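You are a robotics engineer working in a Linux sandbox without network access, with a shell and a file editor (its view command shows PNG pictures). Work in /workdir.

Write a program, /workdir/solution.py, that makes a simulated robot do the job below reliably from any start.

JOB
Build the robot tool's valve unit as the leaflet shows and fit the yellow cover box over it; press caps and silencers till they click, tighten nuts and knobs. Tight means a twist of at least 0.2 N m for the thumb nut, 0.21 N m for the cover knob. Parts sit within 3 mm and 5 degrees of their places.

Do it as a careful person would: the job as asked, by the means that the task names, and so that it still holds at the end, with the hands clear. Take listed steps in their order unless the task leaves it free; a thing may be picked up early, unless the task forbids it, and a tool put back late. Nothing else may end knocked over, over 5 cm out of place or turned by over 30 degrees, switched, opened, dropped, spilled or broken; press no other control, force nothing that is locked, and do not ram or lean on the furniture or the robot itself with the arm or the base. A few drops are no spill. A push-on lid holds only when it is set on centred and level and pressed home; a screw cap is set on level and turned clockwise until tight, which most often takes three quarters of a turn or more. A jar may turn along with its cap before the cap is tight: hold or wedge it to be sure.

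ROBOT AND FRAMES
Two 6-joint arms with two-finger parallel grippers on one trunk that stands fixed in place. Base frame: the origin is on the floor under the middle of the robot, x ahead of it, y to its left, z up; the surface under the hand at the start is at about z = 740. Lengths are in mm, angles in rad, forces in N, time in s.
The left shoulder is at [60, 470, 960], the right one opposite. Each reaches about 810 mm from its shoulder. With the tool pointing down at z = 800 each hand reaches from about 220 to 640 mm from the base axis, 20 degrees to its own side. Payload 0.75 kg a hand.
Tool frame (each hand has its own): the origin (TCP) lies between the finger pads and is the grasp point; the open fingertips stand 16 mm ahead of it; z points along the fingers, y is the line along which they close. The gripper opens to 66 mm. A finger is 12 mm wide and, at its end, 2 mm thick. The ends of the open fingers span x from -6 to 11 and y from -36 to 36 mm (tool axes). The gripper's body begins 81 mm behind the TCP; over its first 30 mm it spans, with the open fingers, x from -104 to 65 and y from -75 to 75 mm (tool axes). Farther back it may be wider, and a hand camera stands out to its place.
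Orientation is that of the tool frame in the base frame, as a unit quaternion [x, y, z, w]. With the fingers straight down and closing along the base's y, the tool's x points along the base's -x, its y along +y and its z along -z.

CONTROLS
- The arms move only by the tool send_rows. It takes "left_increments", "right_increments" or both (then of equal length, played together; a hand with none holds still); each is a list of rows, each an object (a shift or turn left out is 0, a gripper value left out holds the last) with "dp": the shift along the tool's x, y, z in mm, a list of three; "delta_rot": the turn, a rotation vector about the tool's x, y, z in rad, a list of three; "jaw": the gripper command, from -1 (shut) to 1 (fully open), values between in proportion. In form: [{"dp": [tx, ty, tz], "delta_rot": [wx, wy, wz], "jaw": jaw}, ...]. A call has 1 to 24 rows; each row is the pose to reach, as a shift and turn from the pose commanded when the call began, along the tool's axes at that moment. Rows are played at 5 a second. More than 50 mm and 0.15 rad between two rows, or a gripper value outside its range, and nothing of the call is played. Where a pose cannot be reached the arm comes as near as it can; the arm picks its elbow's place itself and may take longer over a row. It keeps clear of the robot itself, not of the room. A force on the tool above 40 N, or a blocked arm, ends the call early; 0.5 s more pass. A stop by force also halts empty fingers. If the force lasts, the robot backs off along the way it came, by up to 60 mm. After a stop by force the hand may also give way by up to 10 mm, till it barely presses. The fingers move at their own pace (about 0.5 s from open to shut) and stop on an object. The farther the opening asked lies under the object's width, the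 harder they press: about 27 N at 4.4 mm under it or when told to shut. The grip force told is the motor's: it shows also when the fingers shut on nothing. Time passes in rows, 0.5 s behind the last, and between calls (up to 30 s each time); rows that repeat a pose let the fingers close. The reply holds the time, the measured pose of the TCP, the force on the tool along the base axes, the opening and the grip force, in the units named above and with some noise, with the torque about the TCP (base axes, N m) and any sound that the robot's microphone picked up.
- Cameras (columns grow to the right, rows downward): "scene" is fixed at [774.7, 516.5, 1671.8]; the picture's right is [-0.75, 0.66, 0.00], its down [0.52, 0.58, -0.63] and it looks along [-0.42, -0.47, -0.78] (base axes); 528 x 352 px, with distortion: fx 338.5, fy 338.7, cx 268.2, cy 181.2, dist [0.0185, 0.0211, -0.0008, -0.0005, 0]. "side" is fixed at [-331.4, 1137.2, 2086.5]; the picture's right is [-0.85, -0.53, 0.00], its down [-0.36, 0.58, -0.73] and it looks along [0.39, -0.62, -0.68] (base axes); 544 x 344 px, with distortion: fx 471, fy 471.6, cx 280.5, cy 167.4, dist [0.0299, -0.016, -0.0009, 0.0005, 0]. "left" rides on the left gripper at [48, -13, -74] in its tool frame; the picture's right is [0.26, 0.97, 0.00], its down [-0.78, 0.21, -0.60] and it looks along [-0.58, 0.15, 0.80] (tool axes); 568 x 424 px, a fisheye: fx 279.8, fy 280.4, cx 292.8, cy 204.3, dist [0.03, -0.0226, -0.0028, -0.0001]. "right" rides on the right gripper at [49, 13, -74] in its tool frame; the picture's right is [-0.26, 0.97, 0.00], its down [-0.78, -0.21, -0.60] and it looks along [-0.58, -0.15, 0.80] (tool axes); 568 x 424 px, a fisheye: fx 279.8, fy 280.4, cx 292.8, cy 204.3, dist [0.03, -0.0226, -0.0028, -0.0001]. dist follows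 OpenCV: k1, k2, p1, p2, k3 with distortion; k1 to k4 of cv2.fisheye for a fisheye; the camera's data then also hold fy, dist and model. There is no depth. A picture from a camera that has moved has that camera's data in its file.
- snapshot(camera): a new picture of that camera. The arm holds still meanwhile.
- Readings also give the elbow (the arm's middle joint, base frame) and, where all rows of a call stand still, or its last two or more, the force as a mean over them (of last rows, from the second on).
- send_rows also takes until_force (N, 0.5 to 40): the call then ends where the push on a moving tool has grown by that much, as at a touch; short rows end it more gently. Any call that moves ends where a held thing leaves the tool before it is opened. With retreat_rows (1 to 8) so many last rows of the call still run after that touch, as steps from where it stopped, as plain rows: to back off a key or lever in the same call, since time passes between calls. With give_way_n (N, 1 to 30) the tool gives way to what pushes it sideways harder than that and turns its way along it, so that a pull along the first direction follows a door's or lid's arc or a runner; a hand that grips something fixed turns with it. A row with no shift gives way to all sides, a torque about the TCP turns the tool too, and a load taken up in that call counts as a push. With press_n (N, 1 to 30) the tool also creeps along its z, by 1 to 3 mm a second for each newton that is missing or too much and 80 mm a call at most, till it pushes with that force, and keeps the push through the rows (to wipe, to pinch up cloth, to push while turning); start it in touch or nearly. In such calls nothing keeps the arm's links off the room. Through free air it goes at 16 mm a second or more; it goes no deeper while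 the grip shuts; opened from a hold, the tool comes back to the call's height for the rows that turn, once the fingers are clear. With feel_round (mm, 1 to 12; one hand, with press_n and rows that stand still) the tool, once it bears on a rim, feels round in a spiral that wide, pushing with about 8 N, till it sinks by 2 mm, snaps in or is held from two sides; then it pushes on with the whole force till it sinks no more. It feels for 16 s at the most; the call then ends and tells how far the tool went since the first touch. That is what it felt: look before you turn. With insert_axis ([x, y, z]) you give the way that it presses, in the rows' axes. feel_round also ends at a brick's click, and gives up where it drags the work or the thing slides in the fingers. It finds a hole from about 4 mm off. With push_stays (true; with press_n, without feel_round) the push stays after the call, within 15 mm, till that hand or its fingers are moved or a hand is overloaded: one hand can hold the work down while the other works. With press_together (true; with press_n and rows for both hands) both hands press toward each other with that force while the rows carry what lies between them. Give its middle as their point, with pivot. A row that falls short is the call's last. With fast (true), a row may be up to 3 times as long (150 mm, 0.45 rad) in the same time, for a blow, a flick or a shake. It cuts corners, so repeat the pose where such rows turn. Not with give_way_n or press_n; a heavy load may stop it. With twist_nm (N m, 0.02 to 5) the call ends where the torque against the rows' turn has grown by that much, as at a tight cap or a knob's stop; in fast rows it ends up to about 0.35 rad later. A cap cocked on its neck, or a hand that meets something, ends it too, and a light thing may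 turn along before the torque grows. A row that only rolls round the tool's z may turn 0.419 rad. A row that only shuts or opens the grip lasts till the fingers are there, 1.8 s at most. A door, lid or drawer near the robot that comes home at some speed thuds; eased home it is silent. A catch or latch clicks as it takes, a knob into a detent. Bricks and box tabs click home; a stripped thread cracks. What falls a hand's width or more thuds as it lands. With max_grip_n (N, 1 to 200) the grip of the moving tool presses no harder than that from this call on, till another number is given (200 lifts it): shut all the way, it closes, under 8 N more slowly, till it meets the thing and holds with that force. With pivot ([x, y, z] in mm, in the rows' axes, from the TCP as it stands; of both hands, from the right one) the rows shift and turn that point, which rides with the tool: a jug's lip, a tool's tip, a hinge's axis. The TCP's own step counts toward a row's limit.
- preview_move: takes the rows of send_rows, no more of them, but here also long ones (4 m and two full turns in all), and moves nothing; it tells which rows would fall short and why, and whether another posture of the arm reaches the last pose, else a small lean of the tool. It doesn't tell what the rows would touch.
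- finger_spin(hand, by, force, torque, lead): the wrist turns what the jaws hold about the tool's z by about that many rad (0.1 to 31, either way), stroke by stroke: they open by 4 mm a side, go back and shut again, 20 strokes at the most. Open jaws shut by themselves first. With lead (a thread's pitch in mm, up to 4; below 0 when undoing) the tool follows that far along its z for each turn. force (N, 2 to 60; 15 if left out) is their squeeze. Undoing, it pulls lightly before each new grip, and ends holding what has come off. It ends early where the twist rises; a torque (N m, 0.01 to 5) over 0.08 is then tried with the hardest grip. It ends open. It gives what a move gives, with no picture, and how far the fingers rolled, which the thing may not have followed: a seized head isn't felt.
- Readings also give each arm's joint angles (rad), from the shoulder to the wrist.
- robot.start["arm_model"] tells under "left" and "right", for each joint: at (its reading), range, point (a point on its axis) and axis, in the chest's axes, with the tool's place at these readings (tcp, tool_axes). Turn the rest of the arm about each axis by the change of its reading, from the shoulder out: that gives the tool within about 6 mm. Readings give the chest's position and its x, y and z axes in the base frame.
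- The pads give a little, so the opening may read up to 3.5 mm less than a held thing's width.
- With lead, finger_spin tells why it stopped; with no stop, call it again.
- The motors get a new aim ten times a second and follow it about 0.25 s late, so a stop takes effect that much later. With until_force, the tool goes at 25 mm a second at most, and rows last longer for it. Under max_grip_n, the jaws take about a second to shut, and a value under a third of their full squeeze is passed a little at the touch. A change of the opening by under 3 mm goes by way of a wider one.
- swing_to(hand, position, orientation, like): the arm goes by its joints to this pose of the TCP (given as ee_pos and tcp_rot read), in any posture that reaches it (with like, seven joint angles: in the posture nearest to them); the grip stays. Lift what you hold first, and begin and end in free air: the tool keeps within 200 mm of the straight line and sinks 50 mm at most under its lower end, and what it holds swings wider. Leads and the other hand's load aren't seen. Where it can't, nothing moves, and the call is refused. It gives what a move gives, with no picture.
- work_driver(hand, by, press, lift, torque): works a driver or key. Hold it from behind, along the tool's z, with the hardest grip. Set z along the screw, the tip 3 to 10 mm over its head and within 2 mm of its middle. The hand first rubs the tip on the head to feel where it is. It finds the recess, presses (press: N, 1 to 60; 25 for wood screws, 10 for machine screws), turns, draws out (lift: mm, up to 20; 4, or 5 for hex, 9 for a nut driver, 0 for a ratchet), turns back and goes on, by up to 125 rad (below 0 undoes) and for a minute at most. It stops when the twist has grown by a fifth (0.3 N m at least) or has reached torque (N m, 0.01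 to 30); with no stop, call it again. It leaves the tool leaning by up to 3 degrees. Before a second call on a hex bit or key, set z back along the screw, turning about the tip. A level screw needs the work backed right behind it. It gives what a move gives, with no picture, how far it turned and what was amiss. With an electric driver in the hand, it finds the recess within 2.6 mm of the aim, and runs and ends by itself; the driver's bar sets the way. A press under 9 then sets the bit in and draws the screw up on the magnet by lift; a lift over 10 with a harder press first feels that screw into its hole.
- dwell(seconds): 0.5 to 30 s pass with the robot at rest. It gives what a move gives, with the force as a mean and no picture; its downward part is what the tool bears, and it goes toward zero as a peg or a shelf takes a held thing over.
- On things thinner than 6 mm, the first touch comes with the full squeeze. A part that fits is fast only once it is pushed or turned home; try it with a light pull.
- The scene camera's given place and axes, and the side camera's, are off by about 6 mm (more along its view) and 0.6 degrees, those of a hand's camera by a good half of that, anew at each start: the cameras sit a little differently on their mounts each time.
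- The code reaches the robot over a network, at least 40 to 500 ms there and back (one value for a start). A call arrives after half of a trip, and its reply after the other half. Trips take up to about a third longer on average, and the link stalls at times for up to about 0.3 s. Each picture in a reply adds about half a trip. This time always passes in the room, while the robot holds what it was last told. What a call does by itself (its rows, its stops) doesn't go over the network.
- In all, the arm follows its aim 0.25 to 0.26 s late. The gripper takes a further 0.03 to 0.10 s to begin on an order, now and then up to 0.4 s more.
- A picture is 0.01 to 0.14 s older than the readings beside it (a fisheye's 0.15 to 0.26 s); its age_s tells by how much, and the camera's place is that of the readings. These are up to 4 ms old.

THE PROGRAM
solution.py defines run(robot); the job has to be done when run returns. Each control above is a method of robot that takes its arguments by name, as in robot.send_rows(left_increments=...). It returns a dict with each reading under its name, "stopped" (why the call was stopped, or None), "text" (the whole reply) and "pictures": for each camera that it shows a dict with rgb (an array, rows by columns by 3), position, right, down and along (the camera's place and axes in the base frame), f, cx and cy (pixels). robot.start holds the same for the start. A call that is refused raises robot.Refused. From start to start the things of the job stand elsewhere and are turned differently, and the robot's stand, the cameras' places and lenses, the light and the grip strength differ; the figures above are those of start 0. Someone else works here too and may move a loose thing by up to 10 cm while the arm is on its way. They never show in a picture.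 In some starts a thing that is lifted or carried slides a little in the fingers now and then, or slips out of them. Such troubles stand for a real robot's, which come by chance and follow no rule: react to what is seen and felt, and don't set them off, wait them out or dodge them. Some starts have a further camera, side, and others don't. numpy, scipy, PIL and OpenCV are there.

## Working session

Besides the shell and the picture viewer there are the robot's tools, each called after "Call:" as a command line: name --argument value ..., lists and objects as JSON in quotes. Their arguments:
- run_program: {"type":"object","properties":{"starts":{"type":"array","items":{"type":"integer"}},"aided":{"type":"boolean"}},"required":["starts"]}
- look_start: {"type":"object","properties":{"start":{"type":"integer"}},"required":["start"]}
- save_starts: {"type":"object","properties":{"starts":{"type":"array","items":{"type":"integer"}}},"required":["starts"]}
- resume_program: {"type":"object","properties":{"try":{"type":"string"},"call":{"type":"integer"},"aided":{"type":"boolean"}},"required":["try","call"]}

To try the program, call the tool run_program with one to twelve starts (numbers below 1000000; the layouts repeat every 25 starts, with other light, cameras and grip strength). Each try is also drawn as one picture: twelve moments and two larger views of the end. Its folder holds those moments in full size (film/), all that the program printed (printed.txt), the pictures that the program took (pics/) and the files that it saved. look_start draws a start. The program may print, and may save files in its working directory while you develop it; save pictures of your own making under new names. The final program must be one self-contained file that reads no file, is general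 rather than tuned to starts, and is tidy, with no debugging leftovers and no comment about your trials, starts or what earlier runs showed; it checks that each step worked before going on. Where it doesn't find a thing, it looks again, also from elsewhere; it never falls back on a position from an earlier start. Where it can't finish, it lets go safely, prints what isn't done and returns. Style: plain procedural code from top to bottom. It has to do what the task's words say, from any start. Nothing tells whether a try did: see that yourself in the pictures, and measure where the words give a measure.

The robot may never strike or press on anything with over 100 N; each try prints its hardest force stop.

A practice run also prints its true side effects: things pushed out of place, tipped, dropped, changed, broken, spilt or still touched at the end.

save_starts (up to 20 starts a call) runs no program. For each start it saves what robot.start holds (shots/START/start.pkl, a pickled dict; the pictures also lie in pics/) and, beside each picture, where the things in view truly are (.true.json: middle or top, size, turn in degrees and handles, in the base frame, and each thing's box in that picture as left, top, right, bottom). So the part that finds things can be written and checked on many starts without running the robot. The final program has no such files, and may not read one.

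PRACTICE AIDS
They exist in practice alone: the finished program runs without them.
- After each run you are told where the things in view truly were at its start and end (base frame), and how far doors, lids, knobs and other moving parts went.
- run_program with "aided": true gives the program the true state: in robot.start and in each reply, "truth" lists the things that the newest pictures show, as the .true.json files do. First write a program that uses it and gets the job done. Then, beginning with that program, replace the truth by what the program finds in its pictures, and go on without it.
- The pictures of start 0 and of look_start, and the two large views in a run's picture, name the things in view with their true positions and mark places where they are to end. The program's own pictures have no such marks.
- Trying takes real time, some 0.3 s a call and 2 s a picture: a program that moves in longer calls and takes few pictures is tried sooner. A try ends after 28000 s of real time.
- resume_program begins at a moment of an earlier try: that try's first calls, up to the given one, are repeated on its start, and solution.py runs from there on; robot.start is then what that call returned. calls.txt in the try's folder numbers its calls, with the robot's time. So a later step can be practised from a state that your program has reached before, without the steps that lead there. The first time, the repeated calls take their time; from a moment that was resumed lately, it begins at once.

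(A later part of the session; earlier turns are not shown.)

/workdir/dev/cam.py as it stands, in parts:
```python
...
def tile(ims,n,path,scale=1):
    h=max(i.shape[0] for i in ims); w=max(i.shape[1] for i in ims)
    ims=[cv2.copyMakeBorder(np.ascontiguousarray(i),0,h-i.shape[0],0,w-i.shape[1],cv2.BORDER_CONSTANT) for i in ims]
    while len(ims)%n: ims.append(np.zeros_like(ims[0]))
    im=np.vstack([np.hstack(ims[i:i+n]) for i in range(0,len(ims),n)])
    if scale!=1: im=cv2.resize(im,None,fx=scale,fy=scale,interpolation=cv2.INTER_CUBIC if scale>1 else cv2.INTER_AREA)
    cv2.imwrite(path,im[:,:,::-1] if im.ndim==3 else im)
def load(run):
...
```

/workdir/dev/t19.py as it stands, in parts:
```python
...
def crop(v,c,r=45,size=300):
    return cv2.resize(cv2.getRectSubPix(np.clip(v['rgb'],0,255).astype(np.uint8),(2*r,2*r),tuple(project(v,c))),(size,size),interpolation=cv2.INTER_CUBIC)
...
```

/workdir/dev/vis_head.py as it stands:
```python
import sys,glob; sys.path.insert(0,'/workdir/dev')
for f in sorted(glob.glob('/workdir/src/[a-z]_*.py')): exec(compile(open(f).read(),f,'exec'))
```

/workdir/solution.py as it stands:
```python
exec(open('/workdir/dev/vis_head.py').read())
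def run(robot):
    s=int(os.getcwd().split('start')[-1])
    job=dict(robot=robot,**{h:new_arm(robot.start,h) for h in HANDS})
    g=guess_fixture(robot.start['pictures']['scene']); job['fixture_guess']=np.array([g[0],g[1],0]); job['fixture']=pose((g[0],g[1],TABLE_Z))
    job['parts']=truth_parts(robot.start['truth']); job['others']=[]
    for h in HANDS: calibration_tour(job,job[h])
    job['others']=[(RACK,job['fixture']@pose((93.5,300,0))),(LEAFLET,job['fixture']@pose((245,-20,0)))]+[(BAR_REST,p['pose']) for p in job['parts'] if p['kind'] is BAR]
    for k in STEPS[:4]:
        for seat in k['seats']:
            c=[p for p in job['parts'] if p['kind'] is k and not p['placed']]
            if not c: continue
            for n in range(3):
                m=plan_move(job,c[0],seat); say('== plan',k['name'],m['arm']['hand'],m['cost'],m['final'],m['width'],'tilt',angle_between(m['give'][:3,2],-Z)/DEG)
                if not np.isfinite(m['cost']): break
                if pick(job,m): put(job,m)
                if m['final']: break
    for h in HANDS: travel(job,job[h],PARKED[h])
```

Call:
run_program --starts '[0,20,5]' --aided true

```text
start 0: the program ran to its end; ended at 387 s after 223 calls; force stops 0; side effects: none; picture: runs/009_start0/film.png
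truly, at the start (base frame, mm): air valve middle [545.0, -11.0, 774.0], turned -130.0 degrees; solenoid coil middle [209.0, 3.0, 752.0], turned 105.0 degrees; air valve middle [367.0, 374.0, 774.0], turned -144.0 degrees; solenoid coil middle [223.0, 234.0, 752.0], turned -164.0 degrees; air valve middle [613.0, 276.0, 774.0], turned 99.0 degrees; solenoid coil middle [342.0, 482.0, 752.0], turned -179.0 degrees; blanking block middle [569.0, 144.0, 758.0], turned 178.0 degrees; clamp bar middle [283.0, 192.0, 756.0], turned -97.0 degrees; yellow cover middle [327.0, -505.0, 815.0], turned -174.0 degrees; coil cap middle [366.0, 122.0, 746.0], turned 164.0 degrees; coil cap middle [220.0, -119.0, 746.0], turned -138.0 degrees; coil cap middle [217.0, -56.0, 746.0], turned -119.0 degrees; thumb nut middle [264.0, 43.0, 747.0], turned 176.0 degrees; exhaust silencer middle [312.0, 346.0, 759.0], turned 125.0 degrees; cover knob middle [510.0, -334.0, 749.0], turned 81.0 degrees; thumb nut middle [426.0, -303.0, 747.0], turned -157.0 degrees
truly, at the end (base frame, mm): air valve middle [380.0, -1.0, 799.0], turned -87.0 degrees; solenoid coil middle [209.0, 3.0, 752.0], turned 105.0 degrees; air valve middle [362.0, -38.0, 799.0], turned 92.0 degrees; solenoid coil middle [223.0, 234.0, 752.0], turned -164.0 degrees; air valve middle [382.0, -98.0, 814.0], turned -91.0 degrees; solenoid coil middle [342.0, 482.0, 752.0], turned -179.0 degrees; blanking block middle [383.0, -68.0, 808.0], turned 75.0 degrees; clamp bar middle [365.0, -50.0, 831.0], turned 90.0 degrees; yellow cover middle [327.0, -505.0, 815.0], turned -174.0 degrees; coil cap middle [366.0, 122.0, 746.0], turned 164.0 degrees; coil cap middle [220.0, -119.0, 746.0], turned -138.0 degrees; coil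 cap middle [217.0, -56.0, 746.0], turned -119.0 degrees; thumb nut middle [264.0, 43.0, 747.0], turned 176.0 degrees; exhaust silencer middle [433.0, -18.0, 797.0], turned 90.0 degrees; cover knob middle [510.0, -334.0, 749.0], turned 81.0 degrees; thumb nut middle [426.0, -303.0, 747.0], turned -157.0 degrees

start 20: the program ran to its end; ended at 301 s after 185 calls; force stops 0; side effects: none; picture: runs/009_start20/film.png
truly, at the start (base frame, mm): air valve middle [329.0, 185.0, 774.0], turned -108.0 degrees; solenoid coil middle [484.0, 511.0, 752.0], turned 179.0 degrees; air valve middle [211.0, 417.0, 774.0], turned 90.0 degrees; solenoid coil middle [232.0, 13.0, 752.0], turned 128.0 degrees; air valve middle [386.0, 470.0, 774.0], turned 16.0 degrees; solenoid coil middle [547.0, 106.0, 752.0], turned -102.0 degrees; blanking block middle [567.0, 226.0, 758.0], turned 78.0 degrees; clamp bar middle [240.0, 260.0, 756.0], turned -90.0 degrees; yellow cover middle [482.0, -362.0, 815.0], turned 2.0 degrees; coil cap middle [310.0, 314.0, 746.0], turned -133.0 degrees; coil cap middle [344.0, 262.0, 746.0], turned 10.0 degrees; coil cap middle [315.0, 381.0, 746.0], turned -69.0 degrees; thumb nut middle [240.0, -197.0, 747.0], turned -92.0 degrees; exhaust silencer middle [197.0, 353.0, 759.0], turned 27.0 degrees; cover knob middle [538.0, -15.0, 749.0], turned 5.0 degrees; thumb nut middle [536.0, -133.0, 747.0], turned -23.0 degrees
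truly, at the end (base frame, mm): air valve middle [382.0, 48.0, 814.0], turned -90.0 degrees; solenoid coil middle [484.0, 511.0, 752.0], turned 179.0 degrees; air valve middle [382.0, 16.0, 814.0], turned -90.0 degrees; solenoid coil middle [232.0, 13.0, 752.0], turned 128.0 degrees; air valve middle [382.0, -49.0, 814.0], turned -90.0 degrees; solenoid coil middle [547.0, 106.0, 752.0], turned -102.0 degrees; blanking block middle [382.0, -17.0, 798.0], turned 90.0 degrees; clamp bar middle [367.0, 6.0, 837.0], turned 90.0 degrees; yellow cover middle [482.0, -362.0, 815.0], turned 2.0 degrees; coil cap middle [310.0, 314.0, 746.0], turned -133.0 degrees; coil cap middle [344.0, 262.0, 746.0], turned 10.0 degrees; coil cap middle [315.0, 381.0, 746.0], turned -69.0 degrees; thumb nut middle [240.0, -197.0, 747.0], turned -92.0 degrees; exhaust silencer middle [433.0, 32.0, 797.0], turned -120.0 degrees; cover knob middle [538.0, -15.0, 749.0], turned 5.0 degrees; thumb nut middle [536.0, -133.0, 747.0], turned -23.0 degrees

start 5: the program ran to its end; ended at 313 s after 187 calls; force stops 2, the hardest at 40 N; side effects: none; picture: runs/009_start5/film.png
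truly, at the start (base frame, mm): air valve middle [330.0, 505.0, 774.0], turned -131.0 degrees; solenoid coil middle [405.0, 397.0, 752.0], turned 154.0 degrees; air valve middle [685.0, 436.0, 774.0], turned -157.0 degrees; solenoid coil middle [345.0, 238.0, 752.0], turned -77.0 degrees; air valve middle [625.0, 371.0, 774.0], turned 17.0 degrees; solenoid coil middle [331.0, 387.0, 752.0], turned -92.0 degrees; blanking block middle [588.0, 167.0, 758.0], turned -44.0 degrees; clamp bar middle [277.0, 318.0, 756.0], turned -85.0 degrees; yellow cover middle [520.0, -325.0, 815.0], turned -147.0 degrees; coil cap middle [402.0, 323.0, 746.0], turned -30.0 degrees; coil cap middle [243.0, 455.0, 746.0], turned -171.0 degrees; coil cap middle [572.0, -71.0, 746.0], turned -12.0 degrees; thumb nut middle [274.0, 85.0, 747.0], turned -67.0 degrees; exhaust silencer middle [341.0, 313.0, 759.0], turned -56.0 degrees; cover knob middle [599.0, -19.0, 749.0], turned 12.0 degrees; thumb nut middle [365.0, -144.0, 747.0], turned -47.0 degrees
truly, at the end (base frame, mm): air valve middle [432.0, 98.0, 814.0], turned -90.0 degrees; solenoid coil middle [405.0, 397.0, 752.0], turned 154.0 degrees; air valve middle [432.0, 66.0, 814.0], turned -90.0 degrees; solenoid coil middle [345.0, 238.0, 752.0], turned -77.0 degrees; air valve middle [451.0, 12.0, 799.0], turned -134.0 degrees; solenoid coil middle [331.0, 387.0, 752.0], turned -92.0 degrees; blanking block middle [426.0, 32.0, 799.0], turned 102.0 degrees; clamp bar middle [415.0, 50.0, 820.0], turned 90.0 degrees; yellow cover middle [520.0, -325.0, 815.0], turned -147.0 degrees; coil cap middle [402.0, 323.0, 746.0], turned -30.0 degrees; coil cap middle [243.0, 455.0, 746.0], turned -171.0 degrees; coil cap middle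 [572.0, -71.0, 746.0], turned -12.0 degrees; thumb nut middle [274.0, 85.0, 747.0], turned -67.0 degrees; exhaust silencer middle [483.0, 82.0, 797.0], turned -74.0 degrees; cover knob middle [599.0, -19.0, 749.0], turned 12.0 degrees; thumb nut middle [365.0, -144.0, 747.0], turned -47.0 degrees
```

```bash
cd /workdir; sed -n '/== plan silencer/,$p' runs/009_start20/trace.txt | cut -c1-260 | head -75
```

```text
== plan silencer left 2.3154796167225062 True 15 tilt 24.000000000257366
  #27 t=60 r [ 292.3 -499.4 1007.1] off [ 2.3  0.6 -2.9] 0.9 deg F [ 8. -2.  3.] w 66.2 g 0.1   
  #28 t=64 l [208.6 355.1 811.4] off [4.4 2.5 3. ] 0.4 deg F [ 1. -0.  6.] w 65.8 g 0.0   
  #29 picture 12 left
part silencer 0.91 16 [-0.84 -0.56 -0.02]
  #30 t=65 l [203.8 352.5 795.5] off [ 0.4  0.4 -0.8] 0.2 deg F [ 2. -0.  5.] w 30.9 g 0.0   
  #31 t=66 l [203.9 352.1 772.4] off [ 0.5  0.  -0.4] 0.3 deg F [2. 1. 5.] w 30.9 g 0.0   
  #32 t=68 l [203.4 351.8 772.1] off [0. 0. 0.] 0.0 deg F [-0.  1.  5.] w 14.0 g 33.0 {'fingers': 0}  
  #33 t=69 l [205.3 350.6 811.3] off [ 1.9 -1.2 -0.8] 0.4 deg F [ 1.  1. -9.] w 14.0 g 33.3   
  #34 picture 13 left
held silencer 0.93 16 [ 0.36  0.62 -0.29  0.13  0.12  0.06] [0.76 0.38 1.49 1.22 1.35 1.45]
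  #35 t=75 l [407.2 135.5 919.6] off [-1.7  0.7 -3.8] 0.7 deg F [-9. 11. -1.] w 14.0 g 32.8   
  #36 t=78 l [426.3  29.9 831.8] off [-2.  -0.1 -5.5] 1.0 deg F [ 0. -2.  4.] w 14.0 g 33.0   
  #37 t=79 l [427.2  31.7 818.2] off [-1.   1.7 -5.1] 0.6 deg F [-1. -2.  6.] w 14.0 g 33.2   
  #38 t=80 l [427.6  32.1 818.2] off [-0.7  2.1 -5.1] 0.5 deg F [ 2. -5. -5.] w 14.0 g 32.9   
  #39 t=81 l [429.   30.7 821.7] off [ 0.7  0.7 -1.6] 0.3 deg F [ 4. -5. -6.] w 14.0 g 33.0   
  #40 t=82 l [428.8  30.3 821.2] off [ 0.5  0.4 -2.1] 0.1 deg F [ 11. -21.  -5.] w 14.0 g 32.6   
  #41 picture 14 left
held silencer 0.82 15 [-0.37  0.02  0.06 -0.16 -1.13 -0.07] [0.69 0.42 1.35 1.36 1.1  1.47]
fixture 0.73 322 [ 1.35  0.6  -0.38 -0.03  0.29  0.08] [0.19 0.37 0.19 0.11 0.08 0.08]
  #42 t=83 l [429.4  29.5 823.1] off [ 0.1 -1.1  3.1] 0.6 deg F [-8. 16.  1.] w 14.0 g 32.8   
  #43 t=84 l [428.6  30.  820.4] off [-0.6 -0.5  0.3] 0.2 deg F [-9. 17.  2.] w 14.0 g 33.1   
  #44 t=85 l [429.3  30.4 819.9] off [ 0.  -0.2 -0.1] 0.3 deg F [  8. -12.  -4.] w 14.0 g 33.1   
  #45 t=87 l [429.3  28.6 808.2] off [ 0.1 -2.   2.4] 0.6 deg F [-4.  9.  6.] w 14.0 g 33.0   heard: snap
  #46 t=88 l [429.7  28.3 807.8] off [0. 0. 0.] 0.0 deg F [-10.  10.  16.] w 14.0 g 32.5 {'press': 15}  
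   left [ 0.4 -2.2  1. ]
  #47 picture 15 left
held silencer 0.93 16 [ 0.05  0.14  0.28 -0.21 -1.72 -0.1 ] [0.69 0.4  1.37 1.33 1.07 1.46]
fixture 0.73 325 [ 1.    0.13 -0.56  0.03  0.41  0.11] [0.19 0.32 0.17 0.1  0.08 0.07]
   seen [ 0.12 -0.65  1.61 -0.96 -0.04 -0.33]
  #48 t=90 l [429.1  29.5 800.5] off [0. 0. 0.] 0.0 deg F [-0. -3. 12.] w 26.3 g 4.5 {'fingers': np.float64(25.0)}  
  #49 t=92 l [431.6  31.5 830.9] off [ 2.5  1.9 -6.5] 0.5 deg F [ 3. -6. -7.] w 24.9 g 0.0   
  #50 picture 16 left
== plan valve left 0.9574878080077599 True 54 tilt 0.00011459665254114654
  #51 t=98 l [329.3 183.  845.5] off [1.3 0.9 3.5] 1.3 deg F [ 0. -1.  4.] w 66.1 g 0.0   
  #52 picture 17 left
part valve 0.61 73 [-0.52  1.65 -0.05]
  #53 t=99 l [327.2 186.2 827.2] off [-0.4  2.5 -2.7] 0.5 deg F [1. 0. 4.] w 66.1 g 0.0   
  #54 t=100 l [327.7 184.2 828.7] off [ 0.1  0.5 -1.3] 0.3 deg F [-0.  2. -6.] w 66.1 g 0.1   
  #55 t=102 l [325.8 183.2 777.3] off [-1.8 -0.5 -0.7] 0.2 deg F [ 0. -0.  4.] w 66.1 g 0.1   
  #56 t=103 l [327.3 182.6 778.1] off [-0.2 -1.2  0.1] 0.1 deg F [-7.  6.  3.] w 66.1 g 0.1   
  #57 t=105 l [327.8 182.8 778.1] off [0. 0. 0.] 0.0 deg F [-1. -0.  4.] w 53.4 g 33.3 {'fingers': 0}  
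  #58 t=106 l [328.1 183.9 815.4] off [ 0.3  1.1 -2.7] 0.4 deg F [ 1. -2. -9.] w 53.4 g 32.9   
  #59 picture 18 left
held valve 0.61 88 [-1.76  0.49  2.71 -0.38 -0.11 -0.12] [0.18 0.16 0.43 0.44 0.59 0.44]
  #60 t=111 l [381.  48. 845.] off [-2.9  1.  -1.5] 0.3 deg F [ 0. -1.  4.] w 53.4 g 33.0   
  #61 t=112 l [381.6  48.7 828. ] off [-2.4  1.6 -4.4] 0.8 deg F [-2.  1.  3.] w 53.4 g 33.1   
  #62 t=113 l [383.   48.1 827.6] off [-0.9  1.  -4.8] 0.3 deg F [ 2. -3. -6.] w 53.4 g 32.6   
  #63 t=114 l [385.1  46.  832.1] off [ 1.1 -1.1 -0.3] 0.2 deg F [ 1. -1. -8.] w 53.4 g 32.8   
  #64 t=114 l [384.5  46.4 832.1] off [ 0.5 -0.6 -0.3] 0.2 deg F [ 12. -17.  -5.] w 53.4 g 33.2   
  #65 picture 19 left
held valve 0.83 120 [-0.14  0.41  1.12  0.17  0.62  0.66] [0.17 0.12 0.33 0.44 0.39 0.43]
fixture 0.78 540 [-0.21  0.05 -0.39  0.08  0.1   0.16] [0.25 0.15 0.2  0.07 0.08 0.05]
  #66 t=116 l [383.8  47.1 830.1] off [ 0.5 -0.4 -0. ] 0.3 deg F [ 12. -18.  -6.] w 53.4 g 33.2   
  #67 t=117 l [382.7  47.5 830.5] off [-0.6 -0.   0.3] 0.5 deg F [  8. -12.  -6.] w 53.4 g 33.1   
  #68 t=118 l [383.8  47.2 832.1] off [ 0.4 -0.3  2. ] 0.3 deg F [-7. 11. -1.] w 53.4 g 33.1   
  #69 t=118 l [384.6  47.1 833.5] off [ 1.3 -0.5  3.4] 0.3 deg F [-6.  8.  0.] w 53.4 g 33.4   
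  #70 t=120 l [384.1  46.1 820.8] off [ 0.8 -1.4  2.7] 0.6 deg F [ 2. -2.  4.] w 53.4 g 33.6   
  #71 t=122 l [384.2  45.8 817.7] off [0. 0. 0.] 0.0 deg F [-2.  2.  9.] w 53.4 g 32.7 {'press': 6}  
   left [ 0.9 -1.8 -1.4]
  #72 picture 20 left
held valve 0.82 115 [ 0.04  0.02 -0.01  0.21  0.37  0.17] [0.17 0.11 0.3  0.44 0.4  0.42]
fixture 0.78 532 [-0.18 -0.2  -0.46  0.08  0.12  0.17] [0.25 0.12 0.21 0.06 0.09 0.05]
   seen [-0.04 -0.59 -1.21  0.02 -0.23 -0.31]
  #73 t=124 l [382.   47.1 812.8] off [0. 0. 0.] 0.0 deg F [ 2. -3.  3.] w 64.2 g 0.0 {'fingers': np.float64(64.0)}  
  #74 t=126 l [384.2  47.  872.2] off [ 2.2 -0.1 -1.1] 0.5 deg F [ 2. -4. -6.] w 64.2 g 0.0   
  #75 picture 21 left
== plan valve left 3.796695135253762 True 22 tilt 8.000000000815385
  #76 t=132 l [217.2 412.7 842.9] off [ 1.6 -4.3  1.4] 1.9 deg F [ 1. -1.  4.] w 64.2 g 0.1   
  #77 picture 22 left
part valve 0.59 40 [-1.65 -1.31 -0.04]
  #78 t=134 l [212.8 415.5 827.8] off [-1.  -0.2 -1.6] 0.6 deg F [2. 0. 5.] w 38.3 g 0.1   
  #79 t=136 l [212.4 416.  779.6] off [-1.4  0.2 -0.9] 0.5 deg F [2. 0. 5.] w 38.3 g 0.2   
  #80 t=136 l [214.8 415.  779.8] off [ 0.9 -0.8 -0.7] 0.5 deg F [ 1. -0. -8.] w 38.3 g 0.0   
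  #81 t=137 l [213.8 415.4 779.6] off [-0.  -0.4 -0.9] 0.4 deg F [ 6. -4. -6.] w 38.3 g 0.1   
```

```bash
cd /workdir && for s in 0 5 20; do echo START $s; grep -E "^(==|held|part|   left|   seen|no route)" runs/009_start$s/trace.txt | cut -c1-150; done | head -130
```

```text
START 0
== plan silencer left 0.6767089842111755 True 15 tilt 8.000000000815385
part silencer 0.97 41 [ 1.53  0.61 -0.13]
held silencer 0.89 42 [ 0.4   0.7  -0.59  0.33 -1.61 -0.02] [0.58 0.22 0.93 0.81 2.02 1.49]
held silencer 0.77 37 [-0.22 -0.06  0.25  0.08 -0.33 -0.01] [0.67 0.31 1.13 1.   2.2  1.49]
   left [ 1.5 -0.6  1.1]
held silencer 0.76 37 [ 0.05 -0.01  0.18 -0.24 -0.28  0.03] [0.66 0.31 1.09 1.02 2.39 1.49]
   seen [-0.17  0.14  1.21  0.64  0.47 -0.02]
== plan valve right 3.192339813275825 True 54 tilt 24.000000000257366
part valve 0.37 57 [-6.81 -1.16 -0.17]
held valve 0.37 59 [-1.14 -0.25  0.83  0.18 -0.23  0.12] [0.4  0.15 0.59 0.96 1.16 0.65]
held valve 0.45 72 [-0.31 -0.47  0.54 -0.19  2.55 -0.13] [0.29 0.11 0.46 0.79 0.59 0.57]
   left [ 2.3  1.8 11.2]
   left [ 1.9 -2.3  6. ]
held valve 0.29 44 [-4.01  0.07 -1.07 -0.43 -2.66 -0.07] [0.46 0.2  0.64 0.93 1.45 0.92]
   seen [ 3.67 -0.31  5.72  1.29 -0.48 -0.59]
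== plan valve left 1.6031748567329458 True 54 tilt 8.000000000815385
part valve 0.73 97 [ 2.07  2.17 -0.09]
held valve 0.74 118 [ 0.43  0.54  1.74 -0.94  0.77  0.09] [0.12 0.09 0.23 0.33 0.35 0.36]
held valve 0.78 124 [ 0.02  0.1   0.34  0.2   0.49 -0.14] [0.14 0.09 0.22 0.4  0.43 0.37]
   left [ -6.9  12.4 -13.8]
held valve 0.09 7 [-0.71  0.12  0.03 -0.01 -0.38  0.09] [1.   0.34 1.16 1.36 3.23 1.34]
   seen [-10.02  15.29 -13.98   3.48   2.26  -0.57]
== plan valve left 7.412279468485855 False 22 tilt 0.00011459665254114654
part valve 0.55 42 [-0.94 -0.67  0.04]
held valve 0.67 68 [-1.3   0.03  0.84 -0.11 -0.07 -0.26] [0.2  0.24 0.68 0.34 0.49 0.61]
held valve 0.55 59 [-0.11  0.28  0.08 -0.48  0.45  0.4 ] [0.22 0.19 0.74 0.34 0.5  0.46]
== plan valve left 2.156304550274269 True 54 tilt 24.000000000257366
part valve 0.69 104 [-0.89 -2.72 -0.03]
held valve 0.80 131 [ 0.    0.5   3.11 -0.69 -0.06  0.48] [0.12 0.1  0.25 0.49 0.45 0.39]
held valve 0.68 107 [ 0.03  0.15  0.02 -0.06  0.74 -0.59] [0.18 0.1  0.26 0.58 0.44 0.5 ]
   left [ 0.9 -3.6 10.3]
   left [ 1.  -2.1 -0.3]
held valve 0.63 100 [-0.22  0.02 -0.2  -0.24  1.97 -0.13] [0.2  0.1  0.28 0.64 0.51 0.6 ]
   seen [-0.04 -1.   -0.26  1.8   0.02 -0.31]
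== plan blanking block left 1.5024253621199235 True 54 tilt 16.000000000399655
part blanking block 0.35 45 [-1.11  1.23 -0.04]
held blanking block 0.54 63 [-1.96 -0.16  0.82  0.31  0.27 -0.57] [0.31 0.37 0.77 0.96 0.54 0.47]
held blanking block 0.61 58 [ 0.21  1.02  2.02 -0.05 -0.7   0.29] [0.29 0.13 0.39 0.94 0.74 0.64]
   left [-3.7  0.3 12. ]
   left [-4.   1.3  8.6]
held blanking block 0.66 40 [ 0.58  0.12 -0.61  0.24  1.67 -0.09] [0.43 0.2  0.54 0.93 1.46 0.68]
   seen [ 6.57 -4.62  9.62 -3.13 -2.2  -2.16]
== plan clamp bar left 2.5379446808474175 True 18 tilt 8.000000000815385
part clamp bar 0.82 96 [1.29 2.86 0.03]
held clamp bar 0.82 95 [-1.56  0.39 -0.16  0.15 -0.07 -0.08] [0.89 0.26 1.1  1.39 0.88 0.29]
held clamp bar 0.92 107 [-0.69 -0.02  0.18  0.08  0.29 -0.13] [0.65 0.15 0.69 1.33 0.54 0.21]
   left [ 2.9 -3.6 16.9]
   left [-1.7 -2.  10.6]
held clamp bar 0.93 116 [-0.94  0.09 -1.15 -0.18 -4.19 -0.31] [1.16 0.1  0.51 1.34 0.47 0.23]
   seen [ 1.03 -0.12 12.66 -2.37  0.61 -0.02]
START 5
== plan silencer left 0.5141850704845361 True 15 tilt 0.00011459665254114654
part silencer 0.82 33 [-2.02  1.78 -0.14]
held silencer 1.00 32 [ 0.63 -0.12  0.33 -0.61 -1.2  -0.  ] [0.72 0.25 1.25 0.83 1.73 1.5 ]
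held silencer 0.85 27 [ 0.15 -0.1  -0.23  0.26 -0.37  0.02] [0.74 0.27 1.3  0.95 1.99 1.5 ]
   left [-0.3  0.2  1.2]
held silencer 0.86 28 [-0.01  0.04  0.06  0.02 -1.2   0.01] [0.76 0.32 1.4  0.99 1.86 1.5 ]
   seen [-0.1  -0.54  1.58 -1.07 -0.75  0.04]
== plan valve left 1.161231954611318 True 54 tilt 0.00011459665254114654
part valve 0.61 77 [-2.51  3.15 -0.19]
held valve 0.86 124 [-0.15  0.46  1.74  0.64  0.89  0.36] [0.15 0.11 0.31 0.28 0.33 0.3 ]
held valve 0.62 89 [-0.38  0.11  0.98 -0.19  1.43  0.02] [0.22 0.11 0.34 0.32 0.47 0.49]
   left [ 0.7  0.6 -2.3]
held valve 0.59 87 [-0.2   0.03  0.17 -0.22  0.25 -0.18] [0.21 0.12 0.32 0.34 0.6  0.46]
   seen [ 0.03  0.08 -1.46 -0.08  0.11  0.5 ]
== plan valve left 1.4591222896983325 True 54 tilt 16.000000000399655
part valve 0.63 93 [-3.79  3.18 -0.35]
held valve 0.80 131 [ 0.27  0.28  3.51  1.17 -0.02 -0.19] [0.15 0.1  0.32 0.38 0.42 0.35]
held valve 0.75 121 [-0.22  0.22  0.44  0.3   0.97  0.68] [0.17 0.11 0.26 0.34 0.46 0.4 ]
   left [ 0.8  0.6 -2.3]
held valve 0.66 107 [0.04 0.06 0.09 0.19 0.35 0.2 ] [0.2  0.12 0.3  0.34 0.62 0.44]
   seen [ 0.24  0.72 -0.31 -0.21 -0.79  0.01]
== plan valve left 0.5382617516491903 True 54 tilt 8.000000000815385
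part valve 0.64 84 [-2.5   1.12 -0.1 ]
held valve 0.84 128 [-0.78 -0.13  3.61 -0.54  0.56  0.39] [0.13 0.11 0.27 0.39 0.38 0.37]
held valve 0.60 92 [-0.13  0.07  0.36 -0.15  1.01 -0.34] [0.21 0.12 0.29 0.62 0.73 0.57]
   left [ 0.6 -2.9  7.2]
   left [ 1.1 -2.5  6.9]
held valve 0.56 85 [-0.23  0.09  0.01  0.28  3.15 -0.18] [0.23 0.12 0.34 0.5  0.7  0.61]
   seen [ 1.27 -2.87  7.36  1.75 -0.17 -0.43]
== plan blanking block left 0.7072995038319144 True 54 tilt 8.000000000815385
part blanking block 0.51 57 [-2.67  4.74 -0.04]
held blanking block 0.94 96 [-2.26  0.28  3.94  0.18 -1.45  0.16] [0.19 0.11 0.33 0.76 0.55 0.44]
held blanking block 0.82 89 [-0.63  0.04 -0.37 -0.29  3.53  0.36] [0.19 0.19 0.35 0.89 0.53 0.53]
   left [ 1.3 -0.   3.9]
   left [-4.3 -1.1 -4.7]
held blanking block 0.25 19 [-2.17 -0.02 -0.79  0.16 -0.96 -0.24] [0.78 0.51 1.07 1.21 2.01 0.98]
   seen [-4.18 -2.14 -4.7  -0.21 -0.18  0.09]
== plan clamp bar left 1.7052687464745964 True 18 tilt 0.00011459665254114654
part clamp bar 0.97 131 [-0.89  2.88 -0.01]
held clamp bar 0.93 100 [-0.61 -0.3  -0.52 -0.07  0.97 -0.46] [0.68 0.14 0.6  1.35 0.43 0.12]
held clamp bar 0.95 98 [-0.74  0.18  0.86  0.11 -0.03 -0.01] [0.25 0.14 0.59 1.37 0.4  0.12]
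   left [ 1.2 -0.2  7.7]
   left [-0.4  0.8 -2.9]
held clamp bar 0.88 91 [ 0.43 -0.03 -1.   -0.18 -4.63  0.1 ] [0.33 0.14 0.66 1.38 0.47 0.11]
   seen [ 0.44 -0.81  0.4  -3.77  0.18  0.19]
START 20
== plan silencer left 2.3154796167225062 True 15 tilt 24.000000000257366
part silencer 0.91 16 [-0.84 -0.56 -0.02]
held silencer 0.93 16 [ 0.36  0.62 -0.29  0.13  0.12  0.06] [0.76 0.38 1.49 1.22 1.35 1.45]
held silencer 0.82 15 [-0.37  0.02  0.06 -0.16 -1.13 -0.07] [0.69 0.42 1.35 1.36 1.1  1.47]
   left [ 0.4 -2.2  1. ]
held silencer 0.93 16 [ 0.05  0.14  0.28 -0.21 -1.72 -0.1 ] [0.69 0.4  1.37 1.33 1.07 1.46]
   seen [ 0.12 -0.65  1.61 -0.96 -0.04 -0.33]
== plan valve left 0.9574878080077599 True 54 tilt 0.00011459665254114654
part valve 0.61 73 [-0.52  1.65 -0.05]
held valve 0.61 88 [-1.76  0.49  2.71 -0.38 -0.11 -0.12] [0.18 0.16 0.43 0.44 0.59 0.44]
held valve 0.83 120 [-0.14  0.41  1.12  0.17  0.62  0.66] [0.17 0.12 0.33 0.44 0.39 0.43]
   left [ 0.9 -1.8 -1.4]
held valve 0.82 115 [ 0.04  0.02 -0.01  0.21  0.37  0.17] [0.17 0.11 0.3  0.44 0.4  0.42]
   seen [-0.04 -0.59 -1.21  0.02 -0.23 -0.31]
== plan valve left 3.796695135253762 True 22 tilt 8.000000000815385
part valve 0.59 40 [-1.65 -1.31 -0.04]
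held valve 0.77 53 [-0.59  0.79  1.38 -0.06  1.   -0.38] [0.28 0.17 0.45 0.42 0.32 0.37]
held valve 0.78 52 [-0.77 -0.06  0.8  -0.25  0.73  0.58] [0.29 0.19 0.45 0.41 0.32 0.43]
   left [-1.1 -1.7 -2.3]
held valve 0.69 45 [ 0.03  0.   -0.05  0.11  0.33  0.16] [0.39 0.2  0.56 0.46 0.3  0.43]
   seen [-0.02 -0.45 -0.93 -0.32 -0.97 -0.28]
== plan valve left 0.49989229127328055 True 54 tilt 8.000000000815385
part valve 0.65 83 [-3.    1.04 -0.17]
held valve 0.74 112 [-2.75  0.69  2.3  -1.2   0.35  0.35] [0.15 0.11 0.35 0.45 0.52 0.45]
held valve 0.65 95 [-0.26  0.26  0.55 -0.04  0.63  0.33] [0.21 0.13 0.33 0.64 0.64 0.56]
   left [ 1.6 -2.3 -1.3]
held valve 0.58 77 [-0.02 -0.02 -0.21 -0.38  2.27 -0.04] [0.22 0.14 0.31 0.59 0.73 0.57]
   seen [ 0.57 -0.97 -0.78  1.45 -0.51  0.08]
== plan blanking block left 0.6869088650437587 True 54 tilt 0.00011459665254114654
part blanking block 0.52 56 [0.81 5.71 0.  ]
held blanking block 0.55 60 [-0.85 -0.42  1.4  -0.01 -1.65  0.01] [0.47 0.53 1.15 1.11 0.51 0.48]
held blanking block 0.58 65 [-0.36  0.09  0.33 -0.16  0.99 -0.03] [0.34 0.35 0.81 1.01 0.54 0.48]
```

```bash
cd /workdir && cat > dev/sheet.py <<'E'
import sys,cv2,pickle,os,numpy as np
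sys.path.insert(0,'/workdir/dev'); from cam import tile
run=sys.argv[1]; ims=[]; crop=os.environ.get('CROP')
for a in sys.argv[2:]:
    r=run
    if ':' in a: r,a=a.split(':')
    for n in (range(int(a.split('-')[0]),int(a.split('-')[1])+1) if '-' in a else [int(a)]):
        f=f'/workdir/runs/{r}/v/{n:03d}'
        if not os.path.exists(f+'.pkl'): continue
        im=cv2.imread(f+'.png')[:,:,::-1] if os.path.exists(f+'.png') and not os.environ.get('RAW') else pickle.load(open(f+'.pkl','rb'))['picture']['rgb']
        im=(255*(im/255.)**.75).astype(np.uint8)
        if crop: x0,y0,x1,y1=map(int,crop.split(',')); im=im[y0:y1,x0:x1]
        im=np.ascontiguousarray(im); cv2.putText(im,str(n),(4,16),0,.55,(255,255,0),2); ims.append(im)
n=int(os.environ.get('N',3)); tile(ims,n,'/workdir/tmp/a.png',float(os.environ.get('K',1)))
E
python dev/sheet.py 009_start20 12-23
```

```text
(no output)
```

View /workdir/tmp/a.png

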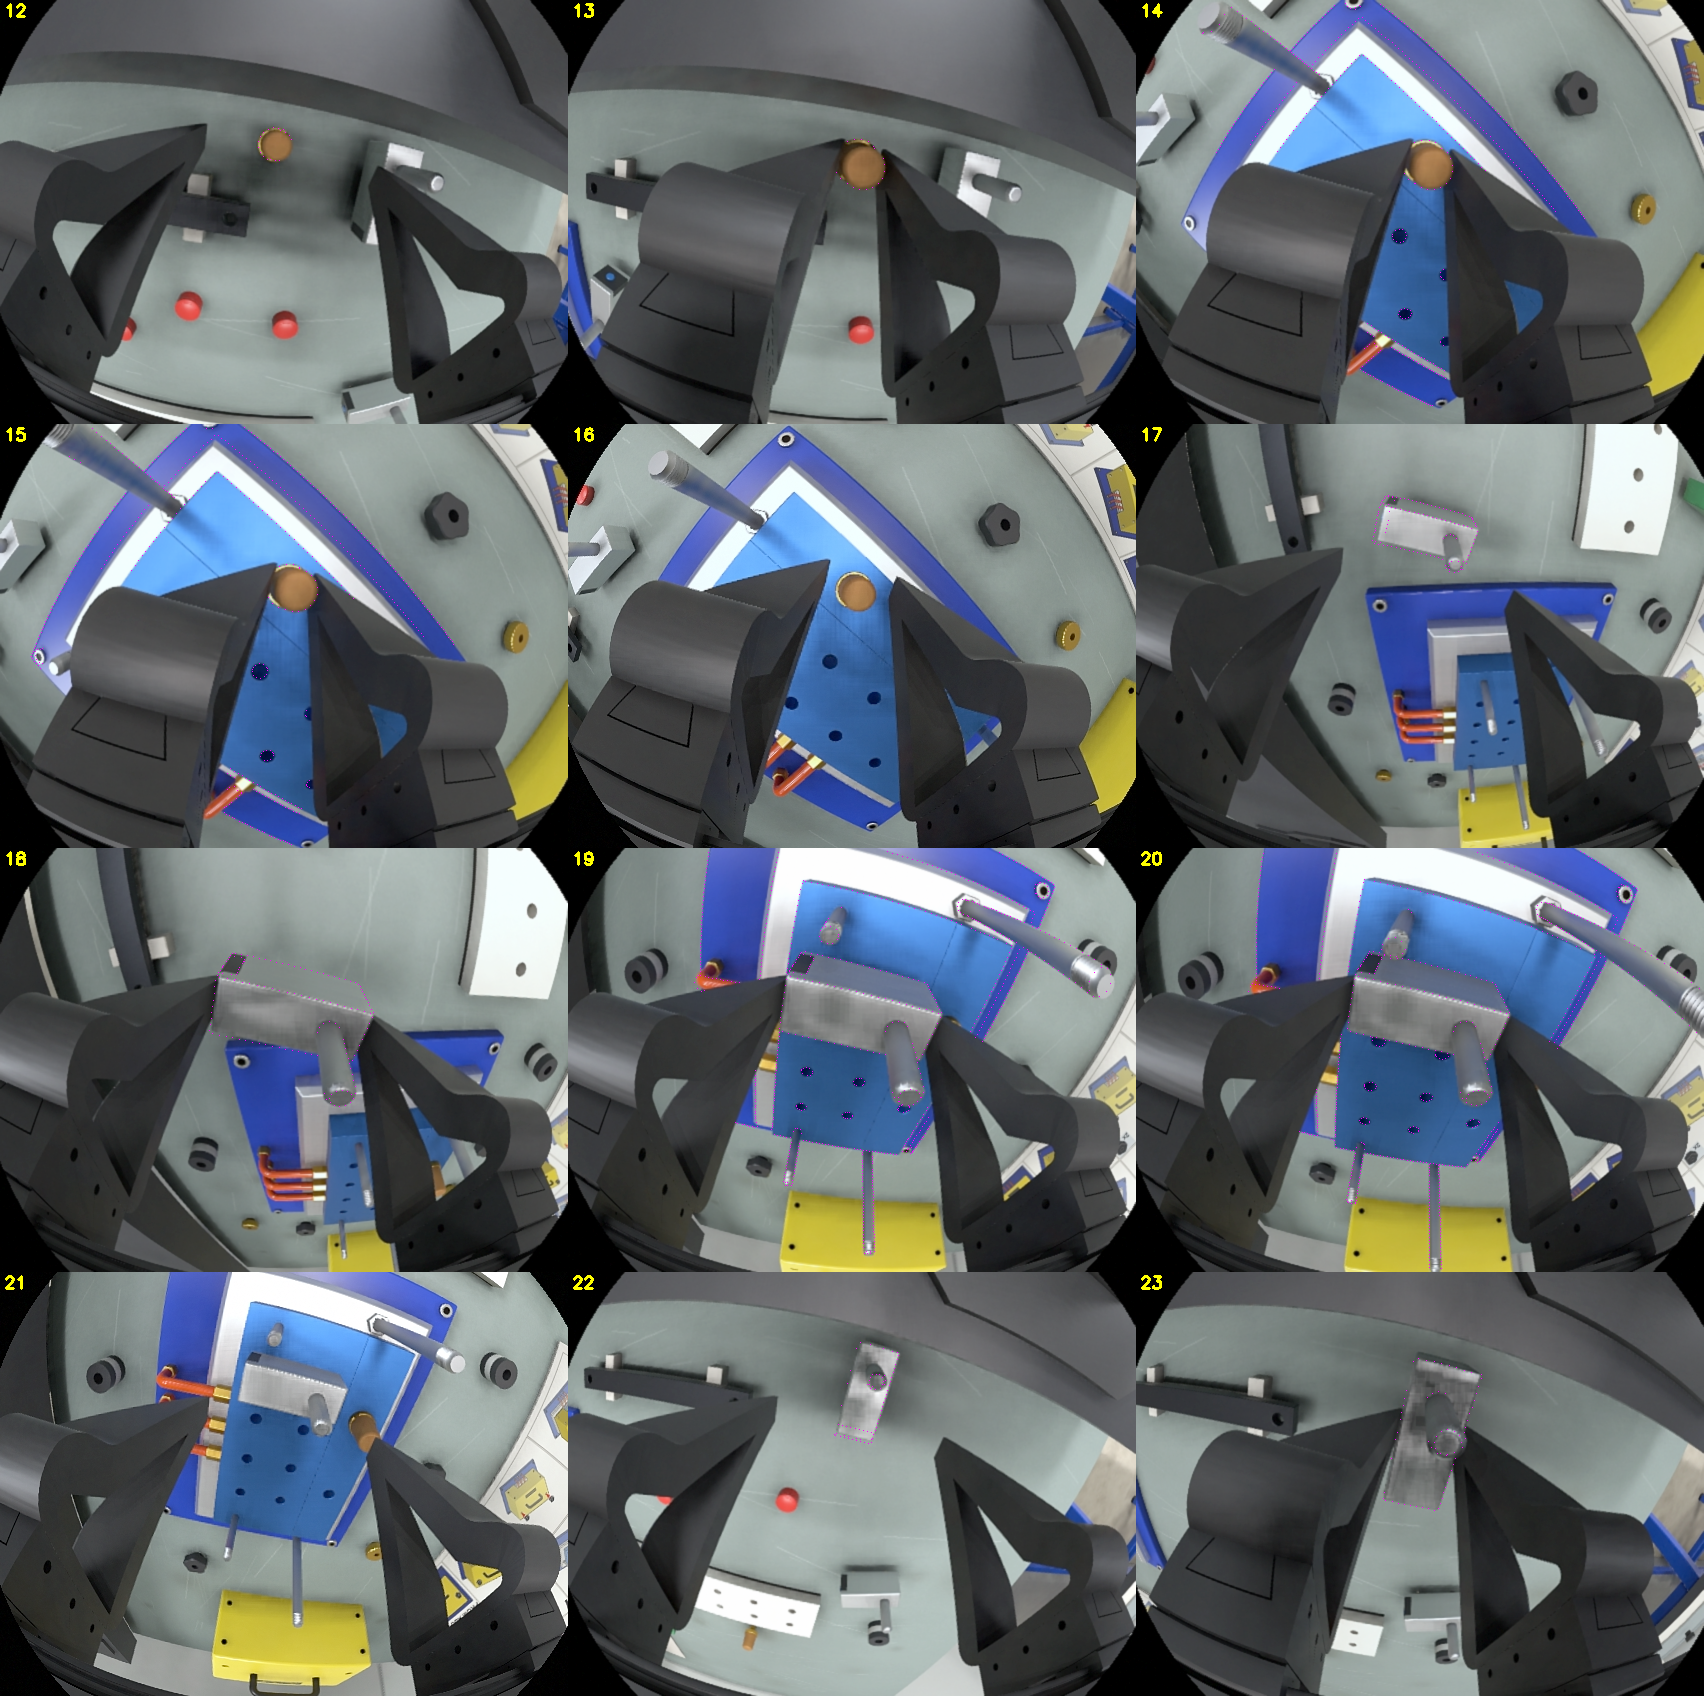

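```bash
cd /workdir && ls runs runs/007*; cat runs/007*/solution.py | head -50; cat dev/t13.py dev/t14.py dev/t15.py; head -20 runs/009_start20/calls.txt
```

```text
runs:
003_start4
004_start0
005_start0
006_start13
006_start17
006_start3
006_start7
007_start1
007_start2
007_start5
007_start6
008_start0
008_start10
008_start12
008_start15
008_start18
008_start23
008_start4
008_start9
009_start0
009_start20
009_start5

runs/007_start1:
calls.txt
film
film.png
log.pkl
pics
printed.txt
solution.py

runs/007_start2:
calls.txt
film
film.png
log.pkl
pics
printed.txt
solution.py

runs/007_start5:
calls.txt
film
film.png
pics
printed.txt
solution.py

runs/007_start6:
calls.txt
film
film.png
log.pkl
pics
printed.txt
solution.py
import sys; sys.path.insert(0,'/workdir/dev')
from lib import *
import os
def fk(hand,q):
    R2=Rz(q[0])@Ry(q[1]); R3=R2@Ry(q[2]); R=R3@Rz(q[3])@Ry(q[4])@Rz(q[5])
    return SH[hand]+R2@np.array([60,0,300.])+R3[:,2]*300+R[:,2]*L3,R
def rows(robot,qs,tag):
    a={}
    for h in qs:
        p0,R0=CMD[h]; rr=[]
        for q in qs[h]:
            p,R=fk(h,q); rr.append(dict(dp=list(R0.T@(p-p0)),delta_rot=list(Ro.from_matrix(R0.T@R).as_rotvec())))
        a[h+'_increments']=rr; CMD[h]=(p,R)
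    r=robot.send_rows(**a); LAST['r']=r; LOG.append((tag,qs,r))
    if r['stopped'] or 'reach' in r['text']: print(r['stopped'],extra(r))
def run(robot):
    init(robot); s=int(os.getcwd().split('start')[-1]); rng=np.random.default_rng(s)
    for h,sg in(('left',1),('right',-1)):
        go(robot,h,[400,sg*200,960] if h=='left' else [350,-300,1000],rot(-sg*20),quiet=True)
    q0={h:ik(h,*CMD[h]) for h in CMD}; q=dict(q0)
    print(fk('left',q0['left'])[0],CMD['left'][0])
    sc=np.array([1,1,1,2,2,2])
    if s==1:
        for i in range(130):
            a=rng.choice([.002,.004,.008,.016])
            q={h:q0[h]+np.clip(q[h]-q0[h]+rng.normal(0,a,6)*sc,-.05,.05) for h in q}
            try: rows(robot,{h:[q[h]] for h in q},'step')
            except robot.Refused: break
    if s==2:
        for i in range(14):
            qn={h:q0[h]+rng.uniform(-.07,.07,6) for h in q}
            rows(robot,{h:[q[h]+(qn[h]-q[h])*k/5 for k in range(1,6)] for h in q},'move'); q=qn
            for t in(.5,.5,1,2,4): r=robot.dwell(seconds=t); LOG.append(('dwell',{h:[q[h]] for h in q},r))
    if s==5:
        for i in range(22):
            qn={h:q0[h]+rng.uniform(-.07,.07,6) for h in q}
            rows(robot,{h:[q[h]+(qn[h]-q[h])*k/5 for k in range(1,6)] for h in q},'move'); q=qn
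            n=(8,16)[i%2]
            rows(robot,{h:[q[h]+np.array([.02,.02,.02,.04,.04,.04])*(1-k/n)*(1,1,-1,-1)[k%4] for k in range(n+1)] for h in q},'dither')
    if s==6:
        for j in range(2):
            for sg in(1,-1):
                for k in range(30):
                    q={h:q[h]+sg*(.002,.004)[j]*sc*np.array([1,1,-1,1,1,1]) for h in q}; rows(robot,{h:[q[h]] for h in q},'ramp')
    save()
import sys; sys.path.insert(0,'/workdir/dev')
from lib import *
import os
def fk(hand,q):
    R2=Rz(q[0])@Ry(q[1]); R3=R2@Ry(q[2]); R=R3@Rz(q[3])@Ry(q[4])@Rz(q[5])
import sys; sys.path.insert(0,'/workdir/dev')
from lib import *
np.set_printoptions(precision=1,suppress=True,linewidth=190)
def get(s,h):
    L=[l for l in pickle.load(open(f'runs/007_start{s}/log.pkl','rb')) if l[0]!='go']
    return np.array([l[1][h][-1] for l in L])*1e3,np.array([ik(h,*pose(h,l[2])) for l in L])*1e3,L
try:
    import matplotlib; print('mpl')
except Exception as e: print(e)
import cv2
def plot(series,path,H=150,W=1500):
    ims=[]
    for ss in series:
        im=np.full((H,W,3),255,np.uint8); lo=min(s.min() for s in ss); hi=max(s.max() for s in ss)
        for s,c in zip(ss,((255,0,0),(0,0,255),(0,150,0))):
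            p=np.c_[np.linspace(5,W-5,len(s)),H-5-(s-lo)/(hi-lo)*(H-10)].astype(np.int32); cv2.polylines(im,[p],False,c,1,cv2.LINE_AA)
        cv2.putText(im,'%.0f..%.0f'%(lo,hi),(5,15),0,.5,(0,0,0)); im[-1]=0; ims.append(im)
    cv2.imwrite(path,np.vstack(ims))
if __name__=='__main__':
    c,r,L=get(6,'left'); c1,r1,_=get(1,'left')
    plot([(np.r_[c[:,j]-c[0,j],c1[:,j]-c1[0,j]],np.r_[r[:,j]-c[0,j],r1[:,j]-c1[0,j]]) for j in range(6)],'tmp/a.png',190,1800)
    c,r,L=get(2,'left')
    for i in range(6,48,6): print('step',c[i]-c[i-1],'\n  err',r[i]-c[i],r[i+1]-c[i],r[i+3]-c[i],r[i+5]-c[i])
exec(open('dev/t13.py').read().split("if __name__")[0])
from scipy.optimize import least_squares
for s in(6,1,2):
  for h in('left','right'):
    c,r,L=get(s,h); J=np.array([l[2][h+'_joint angles'] for l in L])[:,[0,1,3,4,5,6]]*1e3
    if h=='left': J=J*[-1,1,1,1,1,-1]
    if s==6 and h=='left': print((J-r).mean(0),(J-r).std(0)); print(J[:24,1]); print(r[:24,1])
    J=J-(J-r).mean(0)
    out=[]
    for j in range(6):
        def f(x):
            mid=c[1:,j]+x[0]; return np.clip(J[:-1,j],mid-x[1],mid+x[1])-J[1:,j]
        o=least_squares(f,[0,3]); out.append(np.r_[o.x,o.fun.std()])
    print(s,h,*out,np.round(c[0]/1e3,1))
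c,r,L=get(2,'left')
for l in L[6:18]: print(l[2]['left_ee_pos'],l[2]['left_tcp_rot'],l[2]['left_joint angles'],l[2]['left_contact_force'],l[2].get('left_mean force'),l[2]['time_s'])
exec(open('dev/t13.py').read().split("if __name__")[0])
np.set_printoptions(precision=2)
def axes_of(hand,p,R):
    q=ik(hand,p,R); S=SH[hand]; Z=np.array([0,0,1.])
    R1=Rz(q[0]); R2=R1@Ry(q[1]); E=S+R2@np.array([60,0,300.]); R3=R2@Ry(q[2]); W=E+R3@np.array([0,0,300.]); R4=R3@Rz(q[3])
    return q,np.array([Z,R1[:,1],R1[:,1],R3[:,2],R4[:,1],R[:,2]]),np.array([S,S,E,W,W,W])
def tau(h,r):
    p,R=pose(h,r); q,ax,pt=axes_of(h,p,R); F=np.array(r.get(h+'_mean force') or r[h+'_contact_force']); M=np.array(r[h+'_wrist_torque'])
    return q,np.array([(np.cross((p-pt[j])/1e3,F)+M)@ax[j] for j in range(6)])
def rep(name,e,t):
    o=[]
    for j in range(6):
        k=np.polyfit(t[:,j],e[:,j],1); o.append(np.r_[k,(np.polyval(k,t[:,j])-e[:,j]).std(),e[:,j].std()].round(1))
    print(name,*o)
for s in(6,1,2):
  for h in('left','right'):
    c,r,L=get(s,h); t=np.array([tau(h,l[2])[1] for l in L]); rep((s,h),c-r,t)
for s in(3,7,13,17):
  L=pickle.load(open(f'runs/006_start{s}/log.pkl','rb'))
  for h in('left','right'):
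    G=[l for l in L if l[0]=='go' and l[1]==h]
    rep((s,h),np.array([ik(h,*l[2])-tau(h,l[3])[0] for l in G])*1e3,np.array([tau(h,l[3])[1] for l in G]))
1 4.7 s send_rows
2 7.6 s send_rows
3 7.7 s snapshot
4 9.6 s send_rows
5 9.8 s snapshot
6 13.5 s send_rows
7 13.7 s snapshot
8 15.8 s send_rows
9 16.0 s snapshot
10 20.0 s send_rows
11 20.1 s snapshot
12 24.8 s send_rows
13 25.0 s snapshot
14 30.1 s send_rows
15 34.6 s send_rows
16 34.7 s snapshot
17 36.9 s send_rows
18 37.1 s snapshot
19 40.8 s send_rows
20 40.9 s snapshot
```

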